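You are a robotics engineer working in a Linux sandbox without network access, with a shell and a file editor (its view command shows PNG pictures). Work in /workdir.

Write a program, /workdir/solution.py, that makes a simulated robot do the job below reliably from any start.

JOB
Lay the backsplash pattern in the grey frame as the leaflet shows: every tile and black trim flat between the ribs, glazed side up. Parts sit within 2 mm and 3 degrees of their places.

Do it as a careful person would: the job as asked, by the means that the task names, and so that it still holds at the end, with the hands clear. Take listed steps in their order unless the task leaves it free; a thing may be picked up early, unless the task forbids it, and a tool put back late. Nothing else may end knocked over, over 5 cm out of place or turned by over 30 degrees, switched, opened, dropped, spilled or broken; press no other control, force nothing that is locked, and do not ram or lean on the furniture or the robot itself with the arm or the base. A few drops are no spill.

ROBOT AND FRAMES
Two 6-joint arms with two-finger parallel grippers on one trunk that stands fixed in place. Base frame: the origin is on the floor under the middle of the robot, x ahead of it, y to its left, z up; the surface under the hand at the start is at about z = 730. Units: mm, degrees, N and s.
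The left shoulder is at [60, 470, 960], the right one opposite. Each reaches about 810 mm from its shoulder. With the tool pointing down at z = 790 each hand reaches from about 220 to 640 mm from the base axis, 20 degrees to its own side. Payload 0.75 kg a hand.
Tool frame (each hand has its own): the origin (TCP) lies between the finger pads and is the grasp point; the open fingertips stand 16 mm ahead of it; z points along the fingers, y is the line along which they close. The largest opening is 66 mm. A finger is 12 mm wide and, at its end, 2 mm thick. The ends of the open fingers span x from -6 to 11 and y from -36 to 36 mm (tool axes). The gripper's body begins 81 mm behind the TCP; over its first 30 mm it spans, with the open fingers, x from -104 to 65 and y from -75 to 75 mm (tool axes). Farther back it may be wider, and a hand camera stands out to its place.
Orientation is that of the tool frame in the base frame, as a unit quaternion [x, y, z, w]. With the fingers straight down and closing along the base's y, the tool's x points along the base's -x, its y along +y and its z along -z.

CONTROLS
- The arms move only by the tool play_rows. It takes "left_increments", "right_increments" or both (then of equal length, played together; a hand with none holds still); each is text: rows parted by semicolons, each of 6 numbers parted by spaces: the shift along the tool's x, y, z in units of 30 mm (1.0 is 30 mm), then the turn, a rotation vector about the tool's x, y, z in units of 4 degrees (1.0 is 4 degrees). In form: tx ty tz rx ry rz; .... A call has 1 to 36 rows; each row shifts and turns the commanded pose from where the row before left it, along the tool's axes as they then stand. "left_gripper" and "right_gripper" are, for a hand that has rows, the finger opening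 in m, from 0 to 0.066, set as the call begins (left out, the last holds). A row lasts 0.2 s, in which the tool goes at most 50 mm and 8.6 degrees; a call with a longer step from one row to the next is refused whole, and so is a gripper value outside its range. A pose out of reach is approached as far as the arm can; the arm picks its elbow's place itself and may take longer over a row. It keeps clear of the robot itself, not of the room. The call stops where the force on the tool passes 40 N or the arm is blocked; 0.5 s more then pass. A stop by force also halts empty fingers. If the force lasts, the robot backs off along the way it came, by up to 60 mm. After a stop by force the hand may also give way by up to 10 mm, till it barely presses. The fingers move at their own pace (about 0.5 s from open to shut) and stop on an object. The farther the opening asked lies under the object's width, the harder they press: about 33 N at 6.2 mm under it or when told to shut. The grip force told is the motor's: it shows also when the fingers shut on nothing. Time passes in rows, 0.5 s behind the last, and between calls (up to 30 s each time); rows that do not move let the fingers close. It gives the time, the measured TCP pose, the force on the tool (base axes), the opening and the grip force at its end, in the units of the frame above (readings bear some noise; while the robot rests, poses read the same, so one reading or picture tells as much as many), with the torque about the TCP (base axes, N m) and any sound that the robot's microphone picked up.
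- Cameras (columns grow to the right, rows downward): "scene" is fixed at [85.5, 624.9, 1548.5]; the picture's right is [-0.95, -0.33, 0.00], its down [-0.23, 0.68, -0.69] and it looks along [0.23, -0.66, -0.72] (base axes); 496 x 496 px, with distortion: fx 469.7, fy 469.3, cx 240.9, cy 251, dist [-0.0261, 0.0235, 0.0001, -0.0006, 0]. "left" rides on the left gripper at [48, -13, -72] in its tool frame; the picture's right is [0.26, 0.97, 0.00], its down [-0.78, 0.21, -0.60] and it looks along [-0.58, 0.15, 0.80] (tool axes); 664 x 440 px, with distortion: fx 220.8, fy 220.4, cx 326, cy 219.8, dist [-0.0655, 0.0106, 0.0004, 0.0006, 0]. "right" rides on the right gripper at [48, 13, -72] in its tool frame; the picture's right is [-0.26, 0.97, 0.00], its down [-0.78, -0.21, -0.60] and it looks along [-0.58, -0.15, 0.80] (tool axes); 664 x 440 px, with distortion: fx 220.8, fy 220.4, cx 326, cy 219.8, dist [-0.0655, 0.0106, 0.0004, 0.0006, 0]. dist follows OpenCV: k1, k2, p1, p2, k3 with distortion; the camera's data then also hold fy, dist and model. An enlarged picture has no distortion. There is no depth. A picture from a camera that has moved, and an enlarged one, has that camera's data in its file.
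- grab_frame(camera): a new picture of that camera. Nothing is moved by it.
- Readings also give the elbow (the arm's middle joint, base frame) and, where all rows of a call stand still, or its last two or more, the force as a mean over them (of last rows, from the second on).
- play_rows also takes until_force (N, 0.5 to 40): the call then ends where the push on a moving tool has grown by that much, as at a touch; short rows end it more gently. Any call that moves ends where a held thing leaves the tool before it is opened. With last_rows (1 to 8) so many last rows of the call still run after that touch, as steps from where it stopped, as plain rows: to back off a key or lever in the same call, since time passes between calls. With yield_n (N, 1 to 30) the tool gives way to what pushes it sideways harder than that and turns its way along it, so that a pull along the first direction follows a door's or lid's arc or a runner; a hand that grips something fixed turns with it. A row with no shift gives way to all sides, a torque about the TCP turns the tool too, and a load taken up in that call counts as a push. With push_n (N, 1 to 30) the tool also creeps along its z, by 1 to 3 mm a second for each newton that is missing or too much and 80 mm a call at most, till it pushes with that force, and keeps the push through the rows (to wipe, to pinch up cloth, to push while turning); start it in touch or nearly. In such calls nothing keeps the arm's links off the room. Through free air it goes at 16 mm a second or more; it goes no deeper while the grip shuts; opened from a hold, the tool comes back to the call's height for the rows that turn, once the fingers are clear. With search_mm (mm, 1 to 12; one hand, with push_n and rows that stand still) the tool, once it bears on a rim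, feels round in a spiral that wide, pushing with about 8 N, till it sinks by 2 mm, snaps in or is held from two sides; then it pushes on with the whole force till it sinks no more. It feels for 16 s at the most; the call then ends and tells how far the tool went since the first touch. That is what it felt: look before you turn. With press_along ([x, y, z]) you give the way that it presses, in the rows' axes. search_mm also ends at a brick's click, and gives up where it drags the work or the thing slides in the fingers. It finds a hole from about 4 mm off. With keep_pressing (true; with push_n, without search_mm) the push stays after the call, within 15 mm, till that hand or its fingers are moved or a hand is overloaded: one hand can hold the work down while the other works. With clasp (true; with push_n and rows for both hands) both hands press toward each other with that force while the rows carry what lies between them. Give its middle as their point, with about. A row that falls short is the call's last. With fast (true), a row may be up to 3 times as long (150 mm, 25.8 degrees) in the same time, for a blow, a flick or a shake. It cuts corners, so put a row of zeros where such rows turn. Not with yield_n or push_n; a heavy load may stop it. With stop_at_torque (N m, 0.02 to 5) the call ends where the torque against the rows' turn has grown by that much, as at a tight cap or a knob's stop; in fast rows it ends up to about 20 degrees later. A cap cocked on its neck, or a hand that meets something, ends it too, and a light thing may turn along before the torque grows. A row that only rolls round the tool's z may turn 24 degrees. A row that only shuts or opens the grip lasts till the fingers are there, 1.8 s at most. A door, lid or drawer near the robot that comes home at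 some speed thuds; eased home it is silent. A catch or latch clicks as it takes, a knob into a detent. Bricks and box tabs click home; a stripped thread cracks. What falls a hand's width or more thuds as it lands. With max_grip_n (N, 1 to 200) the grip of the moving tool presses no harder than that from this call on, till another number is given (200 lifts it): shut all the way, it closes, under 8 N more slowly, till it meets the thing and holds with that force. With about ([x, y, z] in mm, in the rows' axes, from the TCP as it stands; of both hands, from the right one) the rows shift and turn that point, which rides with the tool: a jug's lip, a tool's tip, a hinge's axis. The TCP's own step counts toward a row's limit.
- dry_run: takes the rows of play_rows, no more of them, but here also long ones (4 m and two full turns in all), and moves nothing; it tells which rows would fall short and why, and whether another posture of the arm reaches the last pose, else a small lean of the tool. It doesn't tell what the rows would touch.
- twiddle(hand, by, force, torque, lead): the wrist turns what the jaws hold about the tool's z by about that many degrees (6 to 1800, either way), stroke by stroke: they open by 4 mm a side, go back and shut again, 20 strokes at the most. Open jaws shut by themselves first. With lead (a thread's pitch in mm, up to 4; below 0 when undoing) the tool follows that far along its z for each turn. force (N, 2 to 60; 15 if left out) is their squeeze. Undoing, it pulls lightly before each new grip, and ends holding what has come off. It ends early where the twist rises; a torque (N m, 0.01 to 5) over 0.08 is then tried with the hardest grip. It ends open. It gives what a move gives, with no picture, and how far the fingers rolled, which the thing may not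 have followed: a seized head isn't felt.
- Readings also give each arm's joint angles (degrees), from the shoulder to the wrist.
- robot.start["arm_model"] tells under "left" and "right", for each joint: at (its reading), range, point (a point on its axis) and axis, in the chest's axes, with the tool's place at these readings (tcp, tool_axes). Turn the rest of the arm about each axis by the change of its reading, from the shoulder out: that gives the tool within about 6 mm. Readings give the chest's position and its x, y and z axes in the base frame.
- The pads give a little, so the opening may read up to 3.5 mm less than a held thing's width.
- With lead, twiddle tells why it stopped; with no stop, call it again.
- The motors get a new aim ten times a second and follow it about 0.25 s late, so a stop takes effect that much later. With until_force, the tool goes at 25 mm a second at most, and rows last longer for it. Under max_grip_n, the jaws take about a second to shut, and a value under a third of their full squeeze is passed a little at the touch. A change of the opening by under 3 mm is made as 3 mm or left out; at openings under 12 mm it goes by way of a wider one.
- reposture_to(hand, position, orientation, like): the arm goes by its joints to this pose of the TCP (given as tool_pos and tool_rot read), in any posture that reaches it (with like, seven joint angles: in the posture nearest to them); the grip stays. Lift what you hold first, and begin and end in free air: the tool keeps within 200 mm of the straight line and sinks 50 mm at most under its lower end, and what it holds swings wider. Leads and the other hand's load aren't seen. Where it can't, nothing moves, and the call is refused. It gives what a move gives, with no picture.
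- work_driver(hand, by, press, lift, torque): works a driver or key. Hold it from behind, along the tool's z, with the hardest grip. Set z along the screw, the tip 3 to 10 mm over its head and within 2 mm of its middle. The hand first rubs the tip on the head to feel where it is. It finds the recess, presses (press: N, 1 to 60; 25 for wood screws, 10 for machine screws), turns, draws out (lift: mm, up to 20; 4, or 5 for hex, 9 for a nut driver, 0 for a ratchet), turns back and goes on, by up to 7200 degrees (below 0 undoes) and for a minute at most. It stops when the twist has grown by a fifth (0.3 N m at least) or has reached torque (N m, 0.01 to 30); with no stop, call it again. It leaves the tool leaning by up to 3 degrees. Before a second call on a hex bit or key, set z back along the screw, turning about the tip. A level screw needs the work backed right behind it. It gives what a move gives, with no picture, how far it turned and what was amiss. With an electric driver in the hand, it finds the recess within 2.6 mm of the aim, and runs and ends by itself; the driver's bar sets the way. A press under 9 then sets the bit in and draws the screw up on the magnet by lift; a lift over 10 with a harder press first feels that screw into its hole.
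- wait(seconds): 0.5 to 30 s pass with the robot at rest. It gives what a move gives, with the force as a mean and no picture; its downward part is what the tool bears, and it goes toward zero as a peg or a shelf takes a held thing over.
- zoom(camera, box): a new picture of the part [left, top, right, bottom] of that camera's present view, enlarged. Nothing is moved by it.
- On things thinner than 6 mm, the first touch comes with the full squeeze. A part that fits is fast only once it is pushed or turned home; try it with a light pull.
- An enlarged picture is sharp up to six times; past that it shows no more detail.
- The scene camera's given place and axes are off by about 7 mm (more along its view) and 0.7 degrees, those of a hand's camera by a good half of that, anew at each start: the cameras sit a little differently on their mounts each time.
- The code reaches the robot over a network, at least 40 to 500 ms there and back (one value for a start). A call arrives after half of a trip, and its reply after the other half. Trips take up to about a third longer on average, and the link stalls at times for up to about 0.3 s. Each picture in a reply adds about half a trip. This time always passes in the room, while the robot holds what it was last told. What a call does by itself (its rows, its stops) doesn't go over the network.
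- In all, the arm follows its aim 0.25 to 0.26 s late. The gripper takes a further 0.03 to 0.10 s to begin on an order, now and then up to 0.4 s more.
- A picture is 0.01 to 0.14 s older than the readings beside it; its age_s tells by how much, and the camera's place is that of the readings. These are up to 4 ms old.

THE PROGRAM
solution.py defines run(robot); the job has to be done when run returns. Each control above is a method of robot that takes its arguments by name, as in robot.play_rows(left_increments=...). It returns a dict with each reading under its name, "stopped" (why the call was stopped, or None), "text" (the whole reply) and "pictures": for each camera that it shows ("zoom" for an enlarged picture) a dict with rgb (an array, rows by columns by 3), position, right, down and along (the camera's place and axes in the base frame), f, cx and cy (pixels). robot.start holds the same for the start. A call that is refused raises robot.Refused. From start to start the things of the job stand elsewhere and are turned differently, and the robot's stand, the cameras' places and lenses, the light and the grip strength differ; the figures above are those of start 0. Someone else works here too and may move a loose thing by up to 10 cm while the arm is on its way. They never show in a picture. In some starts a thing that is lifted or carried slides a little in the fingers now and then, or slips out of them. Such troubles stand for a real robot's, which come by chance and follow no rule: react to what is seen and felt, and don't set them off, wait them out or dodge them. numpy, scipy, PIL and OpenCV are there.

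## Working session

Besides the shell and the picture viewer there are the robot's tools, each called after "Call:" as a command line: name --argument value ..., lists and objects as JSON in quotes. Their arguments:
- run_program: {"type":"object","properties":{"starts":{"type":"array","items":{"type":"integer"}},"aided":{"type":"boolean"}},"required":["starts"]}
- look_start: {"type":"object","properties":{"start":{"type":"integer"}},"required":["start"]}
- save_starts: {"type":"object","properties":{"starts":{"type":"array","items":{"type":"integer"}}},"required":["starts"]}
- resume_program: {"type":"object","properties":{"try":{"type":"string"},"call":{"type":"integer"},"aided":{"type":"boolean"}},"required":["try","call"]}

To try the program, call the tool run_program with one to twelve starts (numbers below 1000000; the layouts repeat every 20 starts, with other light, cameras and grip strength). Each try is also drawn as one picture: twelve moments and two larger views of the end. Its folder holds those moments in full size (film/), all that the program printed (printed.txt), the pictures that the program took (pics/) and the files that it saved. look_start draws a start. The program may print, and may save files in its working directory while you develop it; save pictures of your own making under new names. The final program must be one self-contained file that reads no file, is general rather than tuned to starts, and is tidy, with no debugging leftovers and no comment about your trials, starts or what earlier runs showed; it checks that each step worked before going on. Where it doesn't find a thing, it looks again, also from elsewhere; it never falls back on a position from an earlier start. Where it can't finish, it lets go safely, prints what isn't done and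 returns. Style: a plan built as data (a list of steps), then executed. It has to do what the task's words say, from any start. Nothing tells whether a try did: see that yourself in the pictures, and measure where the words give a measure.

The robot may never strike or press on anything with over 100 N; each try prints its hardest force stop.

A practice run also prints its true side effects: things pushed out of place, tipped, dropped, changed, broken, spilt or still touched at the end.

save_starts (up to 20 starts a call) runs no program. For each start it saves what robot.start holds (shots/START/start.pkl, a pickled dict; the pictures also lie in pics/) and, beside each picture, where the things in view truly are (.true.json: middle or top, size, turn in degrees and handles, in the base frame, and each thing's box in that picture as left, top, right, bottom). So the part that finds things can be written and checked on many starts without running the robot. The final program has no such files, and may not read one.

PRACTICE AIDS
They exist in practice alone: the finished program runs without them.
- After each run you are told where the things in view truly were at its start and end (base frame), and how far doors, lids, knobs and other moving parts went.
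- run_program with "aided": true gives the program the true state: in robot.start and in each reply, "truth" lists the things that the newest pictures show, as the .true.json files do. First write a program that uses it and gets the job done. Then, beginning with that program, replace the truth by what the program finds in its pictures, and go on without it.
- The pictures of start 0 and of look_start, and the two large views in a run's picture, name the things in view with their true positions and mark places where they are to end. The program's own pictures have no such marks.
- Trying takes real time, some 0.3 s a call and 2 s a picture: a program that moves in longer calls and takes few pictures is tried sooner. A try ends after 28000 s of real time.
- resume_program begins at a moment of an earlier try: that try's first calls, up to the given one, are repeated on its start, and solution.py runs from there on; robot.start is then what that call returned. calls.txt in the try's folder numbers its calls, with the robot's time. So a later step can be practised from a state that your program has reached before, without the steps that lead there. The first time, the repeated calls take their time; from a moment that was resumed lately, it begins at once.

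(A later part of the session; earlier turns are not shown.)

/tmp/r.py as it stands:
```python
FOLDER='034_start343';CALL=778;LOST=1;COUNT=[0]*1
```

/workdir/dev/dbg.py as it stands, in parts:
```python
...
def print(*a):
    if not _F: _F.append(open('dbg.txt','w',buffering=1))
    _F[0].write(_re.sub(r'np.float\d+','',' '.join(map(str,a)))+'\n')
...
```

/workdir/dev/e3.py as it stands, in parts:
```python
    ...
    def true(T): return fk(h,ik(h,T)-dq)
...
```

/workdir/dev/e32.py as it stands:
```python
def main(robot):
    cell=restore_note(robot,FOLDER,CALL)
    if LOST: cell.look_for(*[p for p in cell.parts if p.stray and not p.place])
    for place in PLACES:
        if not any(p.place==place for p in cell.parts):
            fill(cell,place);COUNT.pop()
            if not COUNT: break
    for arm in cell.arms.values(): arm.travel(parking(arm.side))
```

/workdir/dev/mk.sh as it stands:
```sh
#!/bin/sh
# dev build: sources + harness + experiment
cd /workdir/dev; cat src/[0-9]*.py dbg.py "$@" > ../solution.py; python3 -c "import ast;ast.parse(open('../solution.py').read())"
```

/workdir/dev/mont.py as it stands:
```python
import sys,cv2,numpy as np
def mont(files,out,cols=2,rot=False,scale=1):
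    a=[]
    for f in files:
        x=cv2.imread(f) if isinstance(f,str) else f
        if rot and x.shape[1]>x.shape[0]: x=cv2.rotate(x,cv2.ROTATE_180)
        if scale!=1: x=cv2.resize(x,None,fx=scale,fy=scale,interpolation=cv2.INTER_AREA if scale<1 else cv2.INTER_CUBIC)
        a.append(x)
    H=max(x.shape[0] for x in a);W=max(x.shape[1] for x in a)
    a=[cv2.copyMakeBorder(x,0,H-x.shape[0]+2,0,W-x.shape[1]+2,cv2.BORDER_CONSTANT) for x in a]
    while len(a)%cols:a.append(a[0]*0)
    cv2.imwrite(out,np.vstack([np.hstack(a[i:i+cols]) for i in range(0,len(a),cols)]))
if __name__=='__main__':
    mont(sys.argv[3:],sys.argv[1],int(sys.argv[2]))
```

View /workdir/runs/040_start1008/film.png

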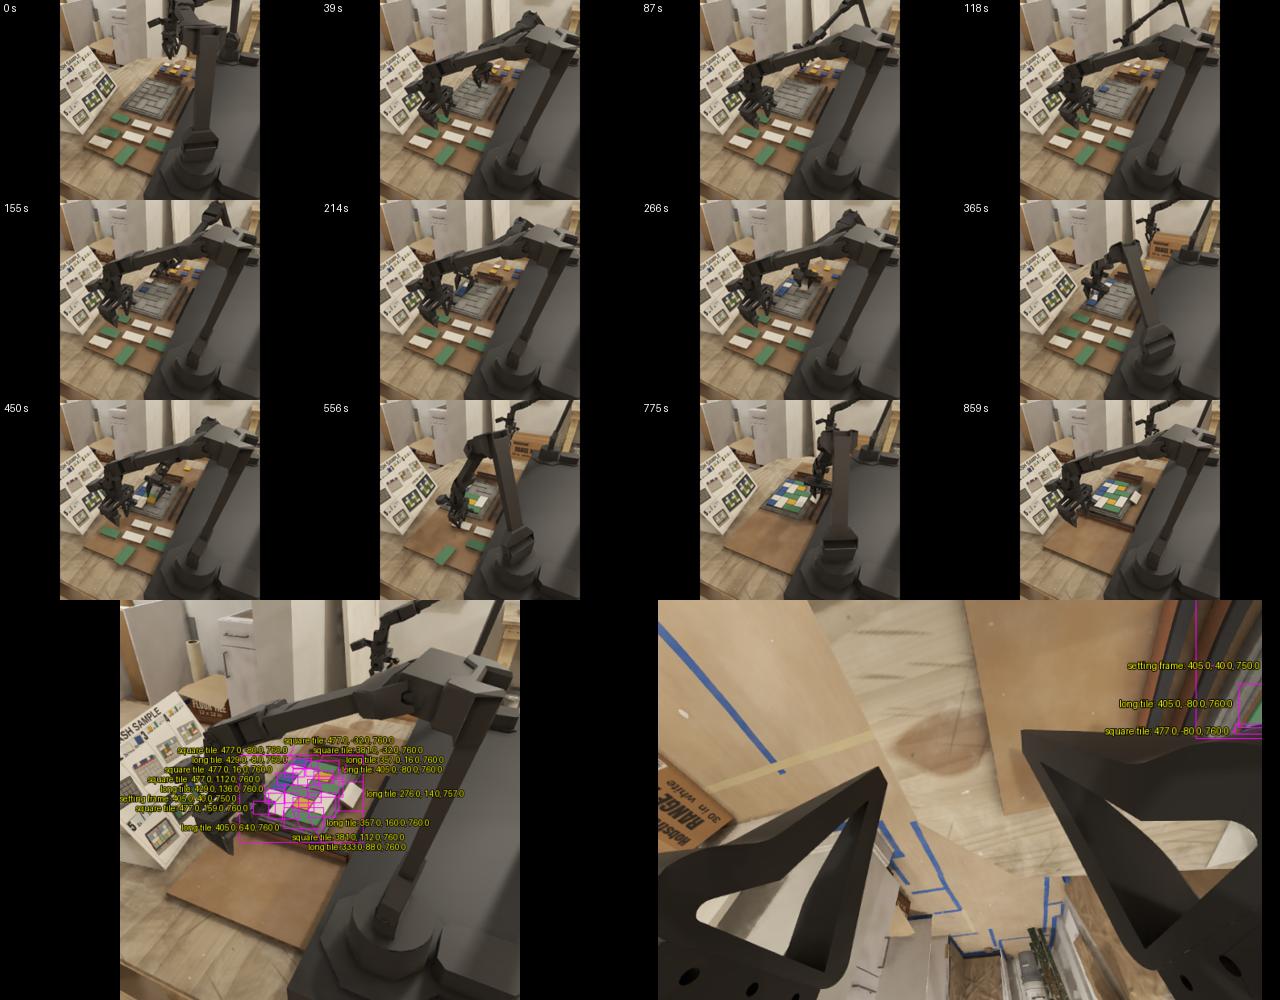

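```bash
cd /workdir/runs/040_start1008 && tail -60 calls.txt | cut -c1-150; ls pics | grep png | tail -22 | tr '\n' ' '; cat /workdir/dev/q57.py; cat /workdir/dev/rn.sh; cat /workdir/dev/dbg.py
```

```text
505 727.0 s play_rows
506 727.9 s reposture_to
507 732.4 s play_rows
508 732.6 s grab_frame
509 737.2 s play_rows
510 741.5 s play_rows
511 741.6 s grab_frame
512 744.3 s play_rows
513 744.5 s grab_frame
514 747.4 s play_rows
515 747.5 s grab_frame
516 751.9 s play_rows
517 755.7 s play_rows
518 755.9 s grab_frame
519 759.1 s play_rows
520 759.2 s grab_frame
521 761.9 s play_rows
522 762.0 s grab_frame
523 769.3 s play_rows
524 769.4 s grab_frame
525 775.0 s play_rows
526 775.1 s grab_frame
527 776.6 s play_rows
528 776.7 s grab_frame
529 778.4 s play_rows
530 779.5 s play_rows
531 780.3 s play_rows
532 780.4 s grab_frame
533 785.4 s play_rows
534 785.5 s grab_frame
535 787.3 s play_rows
536 788.7 s play_rows
537 789.7 s play_rows
538 791.0 s play_rows
539 794.0 s play_rows
540 794.2 s grab_frame
541 797.4 s play_rows
542 797.5 s grab_frame
543 800.3 s play_rows
544 800.4 s grab_frame
545 803.3 s play_rows
546 803.5 s grab_frame
547 814.5 s play_rows
548 814.6 s grab_frame
549 817.9 s play_rows
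550 818.0 s grab_frame
551 820.8 s play_rows
552 820.9 s grab_frame
553 823.8 s play_rows
554 823.9 s grab_frame
555 834.8 s play_rows
556 834.9 s grab_frame
557 838.2 s play_rows
558 838.3 s grab_frame
559 841.1 s play_rows
560 841.2 s grab_frame
561 844.1 s play_rows
562 844.2 s grab_frame
563 856.5 s play_rows
564 858.5 s play_rows
560_right.png 562_right.png 565_left.png 567_left.png 569_left.png 571_left.png 574_left.png 576_left.png 580_left.png 582_left.png 588_left.png 590_left.png 592_left.png 594_left.png 596_left.png 599_left.png 601_left.png 603_left.png 605_left.png 607_left.png 609_left.png 611_left.png from core import *
ims=[]
for a in sys.argv[1:]:
    n,s,c=map(int,a.split(':'));r=Run(n,s);nt=[x for x in r.notes if x['n']>=c][0];print(a,nt['n'],nt['tag']);v=r.view(nt);ims.append(bgr(v)[20:-60,20:-20])
save(ims,2)
#!/bin/sh
# ./rn.sh FOLDER CALL LOST COUNT : go on from the picture taken at that call
cd /workdir/dev; echo "FOLDER='$1';CALL=$2;LOST=$3;COUNT=[0]*$4" > /tmp/r.py; ./mk.sh /tmp/r.py e32.py

# ---- development harness (not part of the final program)
import pickle as _pk, time as _tm, traceback as _tb, copy as _cp
np.set_printoptions(precision=2,suppress=True,linewidth=200)
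import builtins as _b, re as _re
_F=[]
def print(*a):
    if not _F: _F.append(open('dbg.txt','w',buffering=1))
    _F[0].write(_re.sub(r'np.float\d+','',' '.join(map(str,a)))+'\n')
class Logged:
    drop=None
    def __init__(s,robot,n0=0):
        s._r=robot;s.start=robot.start;s.Refused=robot.Refused;s.log=[('start',{},s._strip(robot.start),0)];s.n=n0;s.last=robot.start
    def _strip(s,r):
        r=dict(r)
        if r.get('pictures'): r['pictures']={k:{a:b for a,b in p.items() if a!='rgb'} for k,p in r['pictures'].items()}
        return r
    def __getattr__(s,name):
        if name.startswith('_'): raise AttributeError(name)
        def f(**kw):
            if name=='play_rows' and s.drop:
                (side,frac,op),s.drop=s.drop,None;key=side+'_increments';rows=kw[key].split(';');k=int(frac*(len(rows)-2))+1
                if len(rows)>2:
                    r=f(**{**kw,key:';'.join(rows[:k])})
                    if r['stopped']: return r
                    r=dict(f(**{key:';'.join(rows[k:k+2]),side+'_gripper':min(op,66)/1000}));r['stopped']='INJECTED drop';return r
            t=_tm.time();s.n+=1;r=getattr(s._r,name)(**kw);s.log.append((name,dict(kw),s._strip(r),_tm.time()-t))
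            if 'left_tool_pos' in r: s.last=r
            if r.get('stopped'): print('   [stopped]',r['stopped'])
            return r
        return f
    def __reduce__(s): return (dict,())
NOTES=[]
def note(robot,tag,**kw): NOTES.append(dict(n=robot.n,tag=tag,**_cp.deepcopy(kw)))
main=run
def run(robot):
    r=Logged(robot);t=_tm.time()
    try: main(r)
    except Exception: print(_tb.format_exc())
    _b.print('calls',r.n,'s',round(_tm.time()-t));print('calls',r.n,'real s',round(_tm.time()-t),'robot s',r.last['time_s'])
    _pk.dump((r.log,NOTES),open('log.pkl','wb'))
def say(*a): print('  ',*a)
def snap(cell,arm,tag):
    note(cell.robot,tag,side=arm.side,off=arm.offsets,me=arm.mount_error,grey=arm.grey,frame=cell.frame,cov=cell.calibration.covariance,
         parts=[(p.colour,p.shape,p.pose,p.place and p.place.name,p.seat,p.fallen,p.stray) for p in cell.parts])
def truth(cell,part,cellpose):
    t=next((l[2]['truth'] for l in cell.robot.log[::-1] if l[2].get('truth')),None)
    if not t or part.is_trim: return ''
    f=[x for l in cell.robot.log for x in l[2].get('truth') or [] if 'frame' in x['name']][-1]
    F=motion(*f['centre'][:2],754,rz=wrap(f['yaw']+90,180));C=F@cellpose
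    c=[x for x in t if 'tile' in x['name']]
    if not c: return 'no truth'
    x=min(c,key=lambda x:norm(np.subtract(x['centre'][:2],C[:2,3])))
    return f"TRUE {apply(inv(C),x['centre'])+(0,0,6)} yaw {wrap(x['yaw']-heading(C),90):.0f} tilt {x['tilt']} frame {f['centre'][:2]} {f['yaw']}"
def checkpoint(cell,name):
    _pk.dump(dict(n=cell.robot.n,arms={h:{k:v for k,v in a.__dict__.items() if k!='robot'} for h,a in cell.arms.items()},fs=cell.calibration.frame_state,cov=cell.calibration.covariance,
      parts=[(p.colour,p.shape,p.pose,p.place and p.place.name,p.seat,p.fallen,p.stray) for p in cell.parts]),open(f'cp_{name}.pkl','wb'));print('checkpoint',name,'call',cell.robot.n)
def restore(robot,path):
    d=_pk.load(open(path,'rb'));robot.start=_pk.load(open('/workdir/shots/0/start.pkl','rb'));c=Cell(robot);pl={p.name:p for p in itertools.chain(*LEAFLET)}
    for h,a in d['arms'].items(): c.arms[h].__dict__.update(a)
    c.calibration.frame_state=d['fs'];c.calibration.covariance=d['cov'];c.parts=[Part(a,b,p,*r,place=pl.get(n),seat=s) for a,b,p,n,s,*r in d['parts']];c.board=motion(*c.frame[:3,3])
    for a in c.arms.values():
        a.adrift=True
    return c
def restore_note(robot,folder,n):
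    """state as at the picture of call n of that try (resume from that call)"""
    log,notes=_pk.load(open(f'/workdir/runs/{folder}/log.pkl','rb'));robot.n=n;at=[l[2] for l in log[:n+1+len(log)-1-notes[-1]['n'] if 0 else n+1] if 'left_tool_pos' in l[2]][-1]
    robot.start=dict(_pk.load(open('/workdir/shots/0/start.pkl','rb')),**{k:v for k,v in at.items() if k!='pictures'});c=Cell(robot);pl={p.name:p for p in PLACES};robot.last=robot.start
    for h,a in c.arms.items():
        nt=[x for x in notes if x['side']==h and x['n']<=n][-1];a.offsets=nt['off'].copy();a.mount_error=nt['me'].copy();a.grey=nt['grey'];a.adrift=True
    nt=[x for x in notes if x['n']<=n][-1];c.calibration.frame_state=np.r_[nt['frame'][:3,3],heading(nt['frame'])];c.calibration.covariance=nt['cov']
    nt2=[x for x in notes if x['n']>n][0]
    c.parts=[Part(a,b,p,*r,place=pl.get(m),seat=s) for a,b,p,m,s,*r in nt2['parts']];c.board=motion(*c.frame[:3,3])
    return c
def where(arm,tag): print('      ',tag,'tip',apply(arm.pose,TIP),'tilt %.1f'%tilt(arm.pose),'lead',arm.lead,'F',arm.robot.last[arm.side+'_ft_force'],arm.opening)
def scene_zoom(robot,p,half=24):
    c=_pk.load(open('/workdir/shots/3/start.pkl','rb'))['pictures']['scene'];d=np.asarray(p)-c['position'];x,y,z=(d@np.array(c[k]) for k in('right','down','along'))
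    u,v=x/z*c['f']+c['cx'],y/z*c['f']+c['cy'];robot.zoom(camera='scene',box=[int(u-half),int(v-half),int(u+half),int(v+half)])
```

```bash
cd /workdir/dev && cat > ends.py <<'E'
# montage of the end states (film's last frame, enlarged) of a run
import sys,glob,cv2,numpy as np
ims=[]
for d in sorted(glob.glob(f'/workdir/runs/{sys.argv[1]}_start*')):
    if len(sys.argv)>2 and d.split('start')[1] not in sys.argv[2:]: continue
    f=sorted(glob.glob(d+'/film/*.png'))[-1];im=cv2.imread(f)[100:300,190:410]
    im=cv2.resize(im,None,fx=1.8,fy=1.8,interpolation=cv2.INTER_CUBIC);cv2.putText(im,d.split('start')[1],(5,20),0,0.7,(0,255,255),2);ims.append(im)
while len(ims)%4: ims.append(ims[0]*0)
cv2.imwrite('/workdir/v/a.png',np.vstack([np.hstack(ims[i:i+4]) for i in range(0,len(ims),4)]))
E
python3 ends.py 040; cd /workdir/runs/040_start1008; ls pics/*.png | wc -l; grep -c grab calls.txt; ls pics/*.png | sed -n '150,220p' | xargs -n1 basename | tr '\n' ' '
```

```text
176
173
539_left.png 541_left.png 547_left.png 555_left.png 558_right.png 560_right.png 562_right.png 565_left.png 567_left.png 569_left.png 571_left.png 574_left.png 576_left.png 580_left.png 582_left.png 588_left.png 590_left.png 592_left.png 594_left.png 596_left.png 599_left.png 601_left.png 603_left.png 605_left.png 607_left.png 609_left.png 611_left.png 
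```

View /workdir/v/a.png

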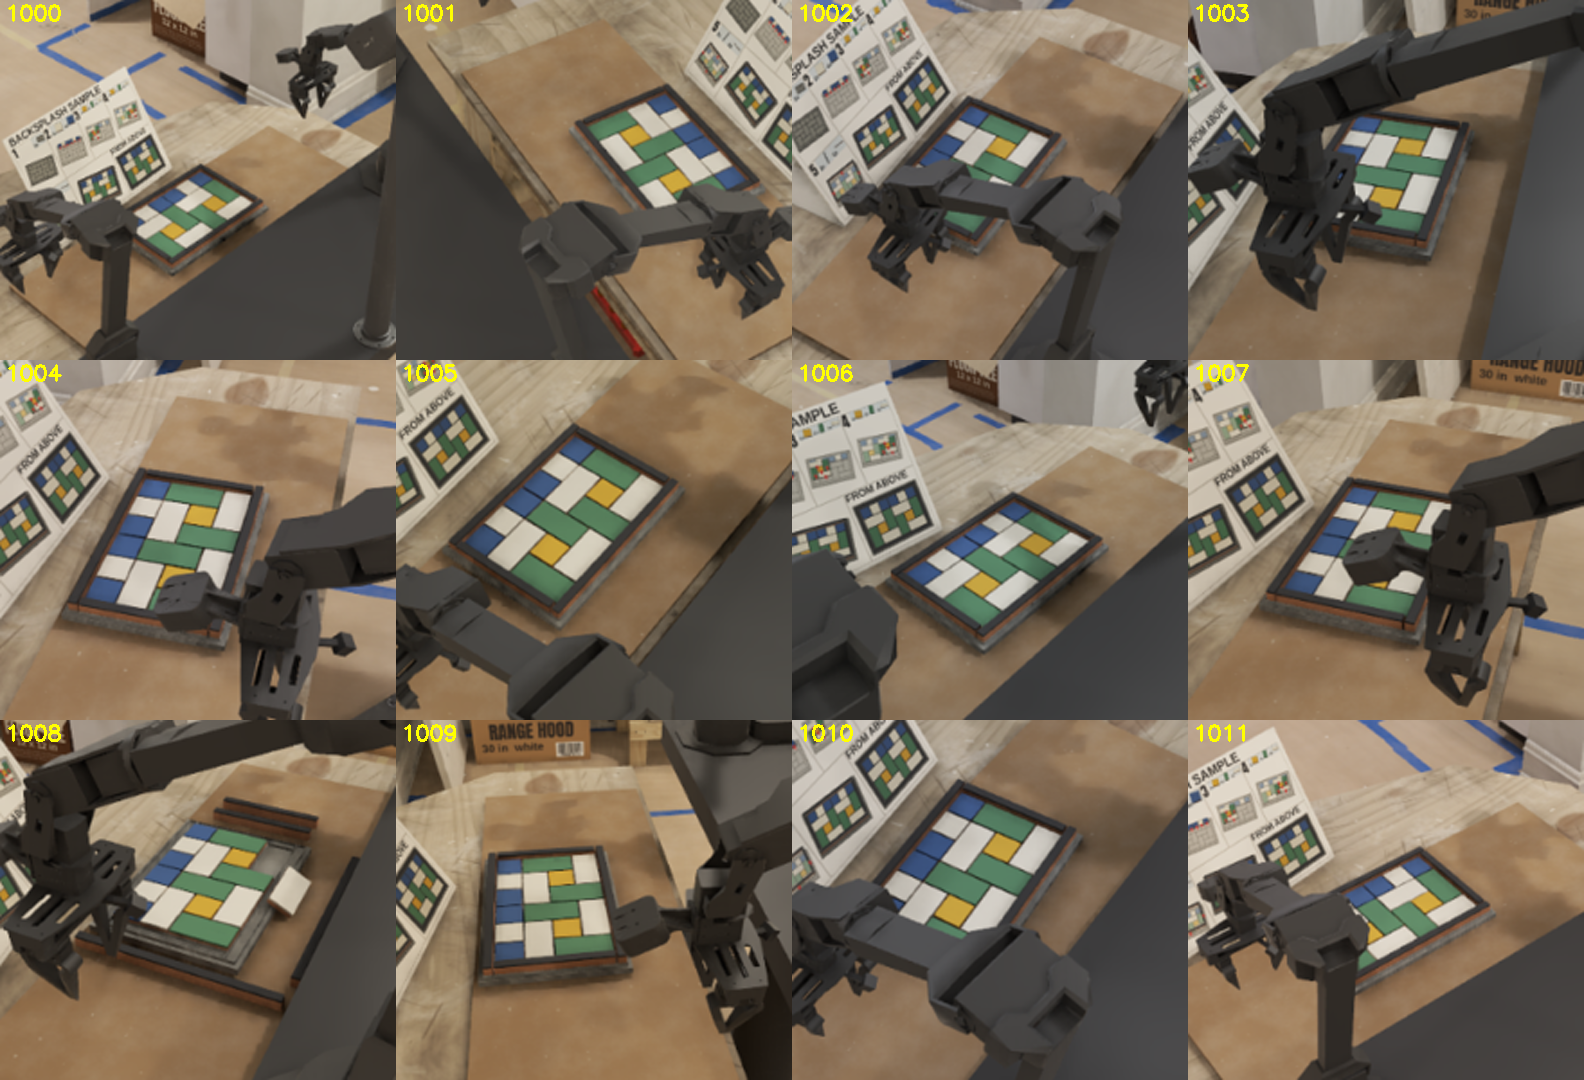

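```bash
cd /workdir/runs/040_start1008; python3 - <<'E'
import cv2,numpy as np,glob
fs=['555_left','558_right','560_right','562_right','565_left','567_left','569_left','571_left']
fs=[f.split('/')[-1][:-4] for f in sorted(glob.glob('pics/*.png'))][-12:]
ims=[]
for f in fs:
    im=cv2.resize(cv2.imread(f'pics/{f}.png'),None,fx=0.75,fy=0.75);cv2.putText(im,f,(5,20),0,0.7,(0,255,255),2);ims.append(im)
cv2.imwrite('/workdir/v/a.png',np.vstack([np.hstack(ims[i:i+3]) for i in range(0,12,3)]))
E
```

```text
(no output)
```

View /workdir/v/a.png

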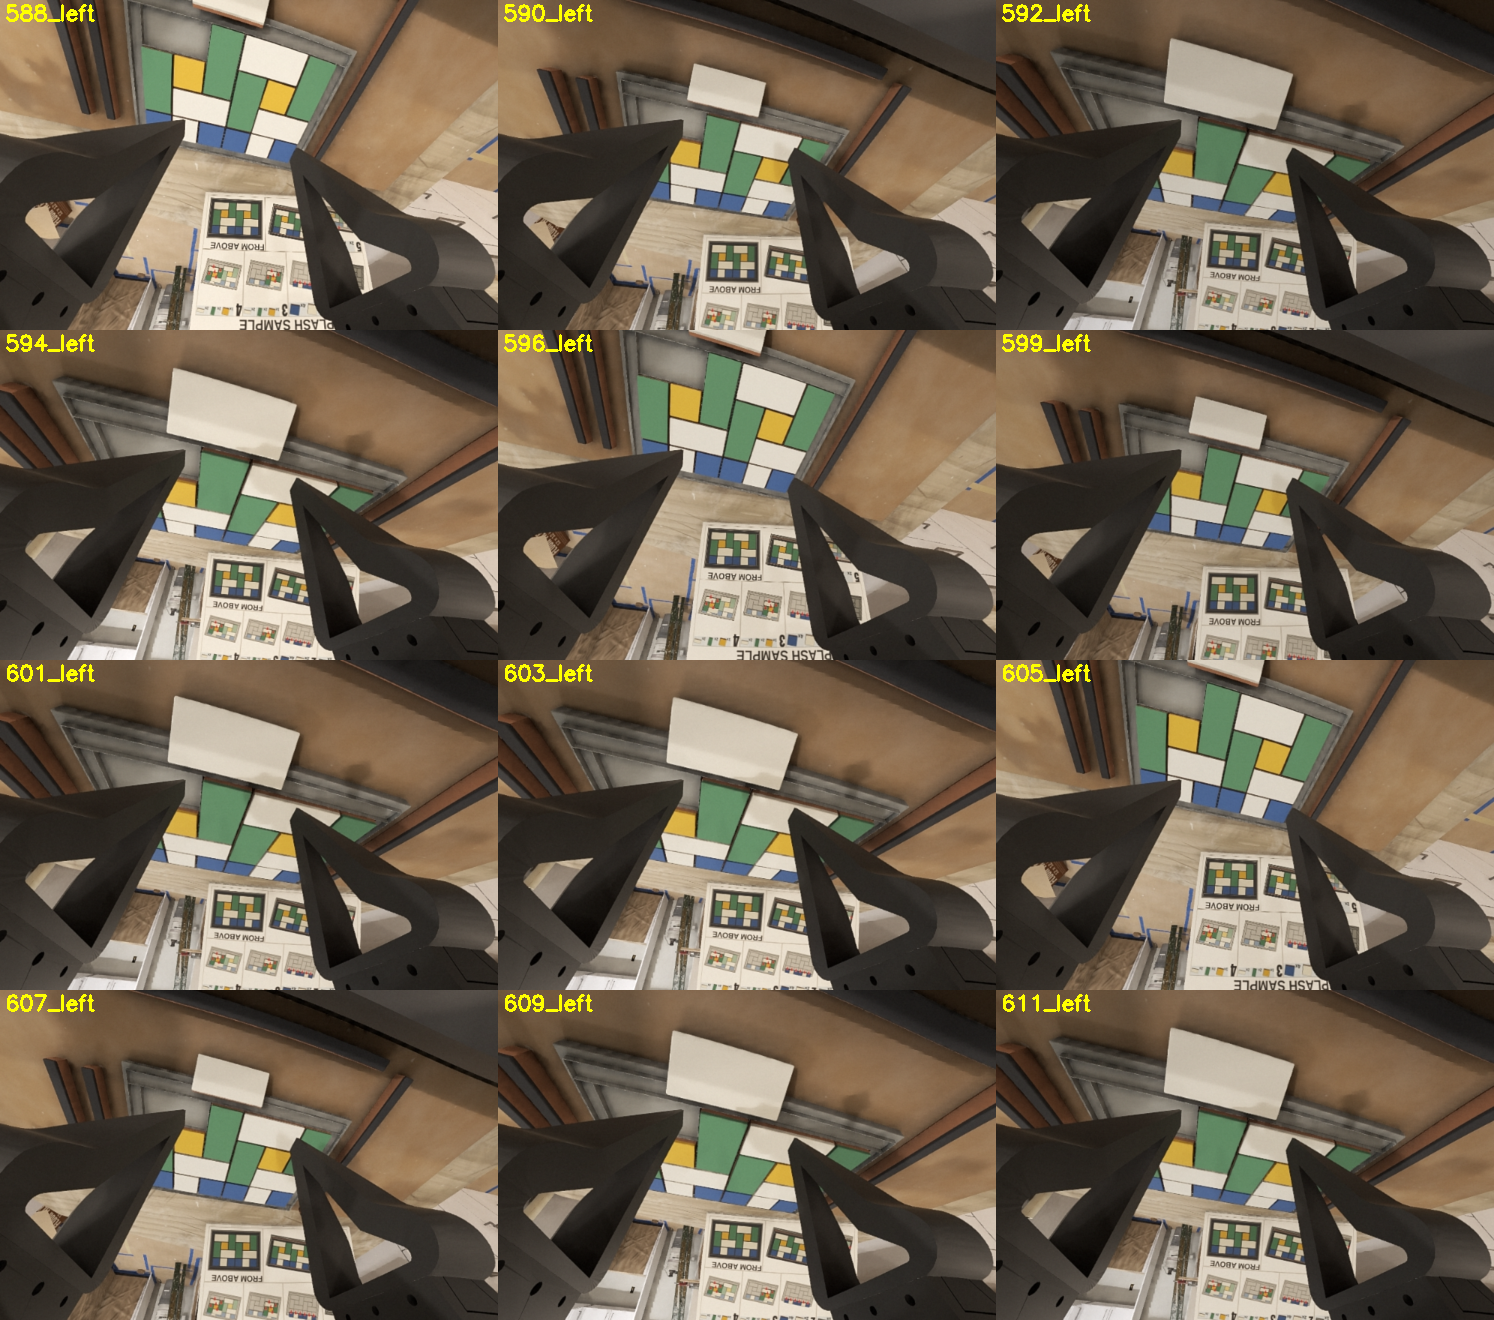

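```bash
cd /workdir/dev && cat core.py; for f in $(ls -t q*.py | head -32); do echo "== $f: $(head -c 200 $f | tr '\n' ' ' | cut -c1-170)"; done; grep -l "Planner" q*.py
```

```text
import glob,os,pickle,json,sys,time
_d=os.path.dirname(os.path.abspath(__file__))
for _f in sorted(glob.glob(_d+'/src/[0-9]*.py')): exec(compile(open(_f).read(),_f,'exec'))
from mont import mont
np.set_printoptions(precision=2,suppress=True,linewidth=200)
class FakeRobot:
    def __init__(s,start): s.start=start
def bgr(v,k=1): return cv2.resize(v.rgb[...,::-1].astype(np.uint8),None,fx=k,fy=k,interpolation=cv2.INTER_CUBIC)
def dots(v,im,X,col=(0,0,255),k=1):
    for u in v.project(X[X[:,2]>10]):
        if abs(u).max()<5000: cv2.circle(im,tuple((((u+.5)*k-.5)*16).astype(int)),10,col,-1,cv2.LINE_AA,4)
    return im
def outl(im,m,col=(0,255,0)):
    cv2.drawContours(im,cv2.findContours(m.astype(np.uint8),cv2.RETR_LIST,cv2.CHAIN_APPROX_NONE)[0],-1,col,1);return im
def shot(s): return pickle.load(open(f'/workdir/shots/{s}/start.pkl','rb'))
class Run:
    def __init__(s,n,st=None):
        s.dir=glob.glob(f'/workdir/runs/{n:03d}_start{"*" if st is None else st}')[0];s.log,s.notes=pickle.load(open(s.dir+'/log.pkl','rb'))
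        import re;m=re.findall(r'^calls (\d+)',open((glob.glob(s.dir+'/dbg.txt')+[s.dir+'/printed.txt'])[0]).read(),re.M);k=int(m[-1])+1-len(s.log) if m else 0
        grabs=[i for i,l in enumerate(s.log) if l[0]=='grab_frame']
        if len(grabs)==len(s.notes):
            for i,nt in list(zip(grabs,s.notes))[::-1]: nt['i']=i
            out=[];last=0
            for nt in s.notes:
                seg=s.log[last:nt['i']+1];last=nt['i']+1;pad=nt['n']+1-len(out)-len(seg);out+=(seg[:1]+[('x',{},{},0)]*pad+seg[1:]) if len(seg)>1 else [('x',{},{},0)]*pad+seg
            s.log=out+s.log[last:]
        else: s.log=s.log[:1]+[('x',{},{},0)]*k+s.log[1:]
    def note(s,n): return [x for x in s.notes if x['n']==n][0]
    def picture(s,i,cam=None):
        k=cam or list(s.log[i][2]['pictures'])[0];p=dict(s.log[i][2]['pictures'][k]);p['rgb']=cv2.imread(s.file(i,k))[...,::-1].copy();return p
    def file(s,i,k):
        if i==0: return f'{s.dir}/pics/000_{k}.png'
        fs=sorted((f for f in glob.glob(s.dir+'/pics/*.png') if '/000_' not in f),key=lambda f:int(os.path.basename(f).split('_')[0]))
        return fs[-sum(1 for l in s.log[i:] if l[2].get('pictures'))]
    def reply(s,i):
        while i and 'left_tool_pos' not in s.log[i][2]: i-=1
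        return s.log[i][2] if 'left_tool_pos' in s.log[i][2] else shot(0)
    def view(s,nt):
        a=Arm(FakeRobot(s.reply(nt['n'])),nt['side']);a.offsets=nt['off'].copy();a.mount_error=nt['me'].copy();a.grey=nt['grey'];return View(a,s.picture(nt['n']))
    def commands(s,h):
        T=reading(s.log[0][2],h)
        for i,(n,kw,r,_) in enumerate(s.log):
            if n=='play_rows' and h+'_increments' in kw:
                for row in kw[h+'_increments'].split(';'): T=T@motion(*np.array(row.split(),float)*[30,30,30,4,4,4])
                yield i,T,reading(r,h),r
def show_part(v,p,pose,m=None,k=2,crop=True,others=()):
    m=v.covered() if m is None else m
    es=list(part_edges(v,p,pose,m,others));im=show_edges(v,pose,es,k,4);e=es[0]
    outl(im,cv2.resize(m.astype(np.uint8),None,fx=k,fy=k,interpolation=cv2.INTER_NEAREST),(255,128,0))
    if crop:
        u=v.project(apply(pose,e.points));c=((u.clip(0,[im.shape[1]/k,im.shape[0]/k]).min(0)+u.clip(0,[im.shape[1]/k,im.shape[0]/k]).max(0))/2*k).astype(int)
        x0=int(np.clip(c[0]-260,0,max(0,im.shape[1]-520)));y0=int(np.clip(c[1]-220,0,max(0,im.shape[0]-440)));im=im[y0:y0+440,x0:x0+520]
    return im
def say(*a):
    if os.environ.get('V'): print('  ',*a)
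PL={p.name:p for p in itertools.chain(*LEAFLET)}
def parts_of(nt): return [Part(a,b,p.copy(),*r,place=PL.get(n),seat=s) for a,b,p,n,s,*r in nt['parts']]
def save(ims,cols=2,name='a',scale=1): mont(ims,f'/workdir/v/{name}.png',cols,scale=scale)
def show_edges(v,pose,sets,k=2,reach=3):
    im=bgr(v,k)
    for e in sets:
        X=apply(pose,e.points);ok=(X[:,2]>15)&(norm(X,axis=1)<2.3*v.focal)&~v.at(e.hidden,v.project(X));dots(v,im,X[ok],(0,0,255),k)
        for u in e.find(v,pose,reach)[2]: cv2.circle(im,tuple((((u+.5)*k-.5)*16).astype(int)),12,(0,255,0),-1,cv2.LINE_AA,4)
    return im
== q99.py: # replay of the first survey: which trims are found from core import * import re def say(*a): pass def replay(n,s,show=None):     r=Run(n,s);txt=open(r.dir+'/dbg.txt').re
== q100.py: # stray trims that were accepted in the logs: does the new length test pass in the picture that found them? from core import * import re for d in sorted(glob.glob('/workd
== q98.py: import pickle,glob,numpy as np for f in sorted(glob.glob('/workdir/runs/03[4-8]_start*')+glob.glob('/workdir/runs/028_start*')):     try: log,notes=pickle.load(open(f+'/l
== q97.py: from core import * r=Run(38,2049) for i in range(653,679):     n,kw,rep,_=r.log[i]     if 'left_joint angles' in rep: print(i,n,rep['left_joint angles'],rep['left_elbow']
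== q96.py: from core import * for a in sys.argv[1:]:     n,s,side=a.split(':');r=Run(int(n),int(s));res=[]     for nt in [x for x in r.notes if x['side']==side and x['n']<200][:14]:
== q95.py: import sys,pickle,glob,numpy as np np.set_printoptions(precision=2,suppress=True,linewidth=200) for a in sys.argv[1:]:     f,s=a.split(':');log,notes=pickle.load(open(f'/
== q94.py: from core import * import re L=(70,100,140) def show(tag,side,vs):     fs=[[locate_fingers(v,l) for l in L] for v in vs]     T=np.array([[twist(camera_mount(side)@f.pose)
== q93.py: from core import * ims=[] for a in sys.argv[1:]:     n,s,c=map(int,a.split(':'));r=Run(n,s);nt=[x for x in r.notes if x['n']>=c][0];v=r.view(nt);print(a,nt['n'],nt['tag']
== q92.py: import sys,pickle,glob,numpy as np np.set_printoptions(precision=2,suppress=True,linewidth=200) for f in sorted(glob.glob(f'/workdir/runs/{sys.argv[1]}_start*')):     log
== q101.py: exec(open('q95.py').read().split("\nif __name__")[0]) def mk(c,f):     def fn(view,pose,prior,ps):         crests,*tiles=frame_edges(view,pose,ps);feet=replace(crests,poi
== q91.py: from core import * # held part overlay, free fit: RUN START "[notes]" r=Run(int(sys.argv[1]),int(sys.argv[2]));ims=[] for n in eval(sys.argv[3]):     nt=r.note(n);v=r.vie
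== q90.py: from core import * # frame-edge overlay: RUN START "[notes]" r=Run(int(sys.argv[1]),int(sys.argv[2]));ims=[] for n in eval(sys.argv[3]):     nt=r.note(n);v=r.view(nt);ps=
== q89.py: from q86 import * def feats(v,p,fit):     eye=inv(fit.pose)[:3,3];side=np.sign(eye[1]);out=[]     hid=v.covered()     for z in(-6,-10,-14):         line=np.linspace((-0.4
== q88.py: # false finds: all parts known, an extra trim pretended missing from q86 import * import random random.seed(int(sys.argv[1]));T=time.time();cnt=0;res=[] dirs=glob.glob('/
== q86.py: # offline discover on the 'at' notes with parts missing: q86 RUN START FROM TO [count] from core import * import builtins def say(*a): pass import core;core.say=say;guess
== q87.py: from core import * r=Run(36,2010);ims=[] for n in (776,954,778,946):     nt=r.note(n);v=r.view(nt);im=bgr(v);like=v.glaze('black')[...,1]>0.5;L=v.hues[...,2]     ps=parts
== q85.py: from core import * r=Run(int(sys.argv[1]),int(sys.argv[2]));ims=[];face=sys.argv[4] for n in eval(sys.argv[3]):     nt=r.note(n);v=r.view(nt);im=bgr(v);like=v.glaze(face)
== q84.py: from core import * r=Run(int(sys.argv[1]),int(sys.argv[2]));ims=[];c=np.array(eval(sys.argv[4]),float);h=int(sys.argv[5]) if len(sys.argv)>5 else 110 for n in eval(sys.ar
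== q83.py: from core import * r=Run(int(sys.argv[1]),int(sys.argv[2]));a,b=map(int,sys.argv[3:5]) print([(n['n'],n['tag'],n['side'][0],len(n['parts'])) for n in r.notes if a<=n['n']
== q82.py: from q81 import * F,P=world(555,40) for place in order(F):     p=[p for p in P if not p.place and p.kind==place.kind][0]     if place.name=='far trim':         for fallen
== q81.py: from t12 import * arms={h:Arm(FakeRobot(shot(0)),h) for h in SIDES} def chain(F,P,p,place):     seq=''     for it in range(7):         s=Planner(list(arms.values()),F,mot
== q80.py: from core import * r=Run(34,343);nt=r.notes[-1] print(nt.keys()) P=parts_of(nt);print(len(P)) for n in r.notes[-22:]: print(n['n'],n['tag'],n['side'],len(n['parts'])) 
== q74.py: from core import * r=Run(int(sys.argv[1]),int(sys.argv[2]));a,b=int(sys.argv[3]),int(sys.argv[4]) for i in range(a,b):     n,kw,rep,_=r.log[i]     if n=='grab_frame': pri
== q73.py: from core import * R=[] for d in sorted(glob.glob('/workdir/shots/*/start.pkl'),key=lambda p:int(p.split('/')[-2])):     s=int(d.split('/')[-2]);st=pickle.load(open(d,'rb
== q72.py: from core import * G=[] for d in sorted(glob.glob('/workdir/runs/02[3-8]_start*')):     try: log,notes=pickle.load(open(d+'/log.pkl','rb'))     except Exception: continue
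== q71.py: from core import * import core r=Run(28,200);ims=[] for nt in r.notes[7:40]:     v=r.view(nt);ok=False     for P in ((398,-467,754),(478,-467,754)):         X=apply(v.fro
== q70.py: # final-check glances replayed with the flat prior from core import * say=lambda *a:None rows=[] for d in sorted(glob.glob('/workdir/runs/027_start*')):     s=int(d[-3:])
== q69.py: from core import * rng=np.random.default_rng(1) for d in sorted(glob.glob('/workdir/runs/02[67]_start*')):     n,s=int(d[-12:-9]),int(d[-3:]);r=Run(n,s);st=dict(r.log[0][
== q68.py: import glob,re,numpy as np,sys np.set_printoptions(precision=2,suppress=True,linewidth=200) from collections import defaultdict D=defaultdict(list) for d in sorted(glob.g
== q67.py: from core import * r=Run(27,104);ims=[] ns=[x['n'] for x in r.notes if 735<=x['n']<=750];print(ns) for n in ns[:7]:     nt=r.note(n);v=r.view(nt);ps=parts_of(nt)     c=[p
== q66.py: from core import * for d in sorted(glob.glob('/workdir/runs/02[67]_start*')):     n,s=int(d[-12:-9]),int(d[-3:]);r=Run(n,s);st=dict(r.log[0][2]);arms={h:Arm(FakeRobot(st)
== q65.py: from t12 import * arms={h:Arm(FakeRobot(shot(0)),h) for h in SIDES} rng=np.random.default_rng(int(sys.argv[1])) for fx,fy in eval(sys.argv[2]):     F,P=world(fx,fy);print
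q40.py
q59.py
q65.py
q81.py
q82.py
```

```bash
cd /workdir/dev && cat e30.py; python3 -c "
import json
d=json.load(open('/workdir/shots/8/pics/000_scene.true.json'))
print(type(d)); 
t=d if isinstance(d,list) else d
print(str(t)[:900])"; ls /workdir/shots | wc -l
```

```text
_carry=Hand.carry;DROPPED=set();RNG=[];P_TILE,P_TRIM=0.1,0.75
def carry(self,goal):
    if not RNG: RNG.append(np.random.default_rng(int(self.cell.robot.start['pictures']['left']['rgb'].sum())))
    if self.place.name not in DROPPED and RNG[0].random()<(P_TRIM if self.part.is_trim else P_TILE):
        DROPPED.add(self.place.name);self.cell.robot.drop=(self.arm.side,RNG[0].random(),self.part.size[1]+14)
    _carry(self,goal)
Hand.carry=carry
def main(robot):
    cell=Cell(robot);bad=0
    for number,(name,action,arguments) in enumerate(PLAN):
        try:
            action(cell,*arguments);checkpoint(cell,number)
        except (Failure,robot.Refused) as f:
            print('Could not',name,f);bad+=1
            break
        except StopIteration: break
    for arm in cell.arms.values(): arm.travel(parking(arm.side))
<class 'dict'>
{'time_s': 0.0, 'things': [{'name': 'setting frame', 'centre': [405.0, 40.0, 750.0], 'size': [338.0, 242.0, 17.0], 'yaw': -90.0, 'tilt': 0, 'foot_top_z': [742.0, 759.0], 'box': [206, 180, 369, 311]}, {'name': 'long tile', 'centre': [355.0, 279.0, 748.0], 'size': [93.0, 45.0, 12.0], 'yaw': 3.0, 'tilt': 0, 'foot_top_z': [742.0, 754.0], 'box': [203, 167, 246, 194]}, {'name': 'long tile', 'centre': [339.0, 459.0, 748.0], 'size': [93.0, 45.0, 12.0], 'yaw': -97.0, 'tilt': 0, 'foot_top_z': [742.0, 754.0], 'box': [181, 120, 206, 150]}, {'name': 'long tile', 'centre': [468.0, 381.0, 748.0], 'size': [93.0, 45.0, 12.0], 'yaw': 1.0, 'tilt': 0, 'foot_top_z': [742.0, 754.0], 'box':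 [232, 130, 272, 153]}, {'name': 'long tile', 'centre': [237.0, 279.0, 748.0], 'size': [93.0, 45.0, 12.0], 'yaw': 2.0, 'tilt': 0, 'foot_top_z': [742.0, 754.0], 'box': [156, 180, 199, 207]}, {'name': 'square tile', 'centre': 
120
```

```bash
cd /workdir/dev && cat t12.py; echo ------; cat q65.py; echo ------; cat q81.py; echo -----; cat e32.py
```

```text
from t10 import *
def order(F): return sorted(LEAFLET[0],key=lambda p:abs((F@p.pose)[1,3]))+PLACES[6:]
if __name__=='__main__':
  arms={h:Arm(FakeRobot(shot(0)),h) for h in SIDES}
  for fx,fy,*fa in eval(sys.argv[1]):
    F,P=world(fx,fy,*fa);print('==',fx,fy);T=time.time()
    for place in order(F)[:int(sys.argv[2])]:
        t=time.time();out=play(arms,F,P,place);print(f'{place.name[-15:]:10s} {time.time()-t:4.1f}s',out)
------
from t12 import *
arms={h:Arm(FakeRobot(shot(0)),h) for h in SIDES}
rng=np.random.default_rng(int(sys.argv[1]))
for fx,fy in eval(sys.argv[2]):
    F,P=world(fx,fy);print('==',fx,fy)
    for place in order(F)[:16]:
        p=[p for p in P if not p.place and p.kind==place.kind][0];res=[]
        for way in (0,90,180,270):
            d=motion(rz=way)[:3,0];ax=np.cross((0,0,1),d)
            p.pose=F@motion(*5*d+(0,0,2.6))@motion(place.x,place.y,12)@motion(0,0,0,*(-6*ax))@motion(rz=place.yaw);p.stray=True
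            s=Planner(list(arms.values()),F,motion(*F[:3,3]),P,Counter()).next_step(place)
            res.append(s and (s.action[:3]+('' if s.part is p else '!')))
        for k in range(int(sys.argv[3])):
            off=np.r_[rng.uniform(-50,5),rng.uniform(-35,35)];p.pose=F@motion(place.x+off[0],place.y+off[1],12,rz=place.yaw+rng.normal()*15);bed(p,F,[q for q in P if q is not p]);seq=''
            for it in range(4):
                s=Planner(list(arms.values()),F,motion(*F[:3,3]),P,Counter()).next_step(place)
                if not s or s.part is not p: seq+=f'NONE{off.round()}' if not s else '!';break
                seq+=s.action[0]
                if s.action=='lay': break
                if s.action=='put_down': p.pose=s.target
                if s.action=='shove':
                    p.pose=p.pose@motion(rz=s.turn)@motion(s.target);bed(p,F,[q for q in P if q is not p])
                    if norm((p.pose-F@place.pose)[:2,3])<6: break
            res.append(seq)
        print(place.name[-15:],*res)
        p.pose=F@place.pose;p.place=place;p.seat=place.pose
------
from t12 import *
arms={h:Arm(FakeRobot(shot(0)),h) for h in SIDES}
def chain(F,P,p,place):
    seq=''
    for it in range(7):
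        s=Planner(list(arms.values()),F,motion(*F[:3,3]),P,Counter()).next_step(place)
        if not s: return seq+'NONE'
        if s.part is not p: return seq+'!'+s.action[0]
        seq+={'lay':'L','put_down':'p','shove':'s','stand_up':'U','clear_away':'c'}[s.action]
        if s.action=='lay': break
        if s.action=='put_down': p.pose=s.target
        if s.action=='stand_up': p.pose=s.target[1].target;p.fallen=0
        if s.action=='shove':
            seq+=str(int(s.target));p.pose=p.pose@motion(rz=s.turn)@motion(s.target)@motion(rz=-s.turn);bed(p,F,[q for q in P if q is not p])
            if norm((p.pose-F@place.pose)[:2,3])<6 and not p.fallen: break
    return seq
if __name__=='__main__':
  for fx,fy in eval(sys.argv[1]):
    F,P=world(fx,fy);print('==',fx,fy)
    for place in order(F):
        p=[p for p in P if not p.place and p.kind==place.kind][0]
        if p.is_trim:
            if place.name=='left trim': p=[p for p in P if not p.place and p.kind==place.kind][0]
            if place.name=='far trim': p=[p for p in P if not p.place and p.kind==place.kind][0]
            spots={'far trim':[(-135,0),(-60,0),(0,0),(60,0),(100,0)],'near trim':[(-200,0),(-175,0),(-150,0),(-136,0),(-110,0),(-80,0)],
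              'left trim':[(0,-200),(0,-184),(0,-150),(0,-80),(0,0),(0,80),(0,130),(0,155),(0,184)],'right trim':[(0,-230),(0,-184),(0,-155),(0,-120),(0,-60)]}[place.name]
            for fallen in (0,1,-1):
                res=[]
                for x,y in spots:
                    t=time.time();p.fallen=fallen;p.stray=True;p.pose=F@motion(x,y,12,rz=place.yaw);bed(p,F,[q for q in P if q is not p]);res.append(f'{x+y}:'+chain(F,P,p,place))
                print(place.name,fallen,*res,flush=True)
        p.pose=F@place.pose;p.place=place;p.seat=place.pose;p.fallen=0
-----
def main(robot):
    cell=restore_note(robot,FOLDER,CALL)
    if LOST: cell.look_for(*[p for p in cell.parts if p.stray and not p.place])
    for place in PLACES:
        if not any(p.place==place for p in cell.parts):
            fill(cell,place);COUNT.pop()
            if not COUNT: break
    for arm in cell.arms.values(): arm.travel(parking(arm.side))
```

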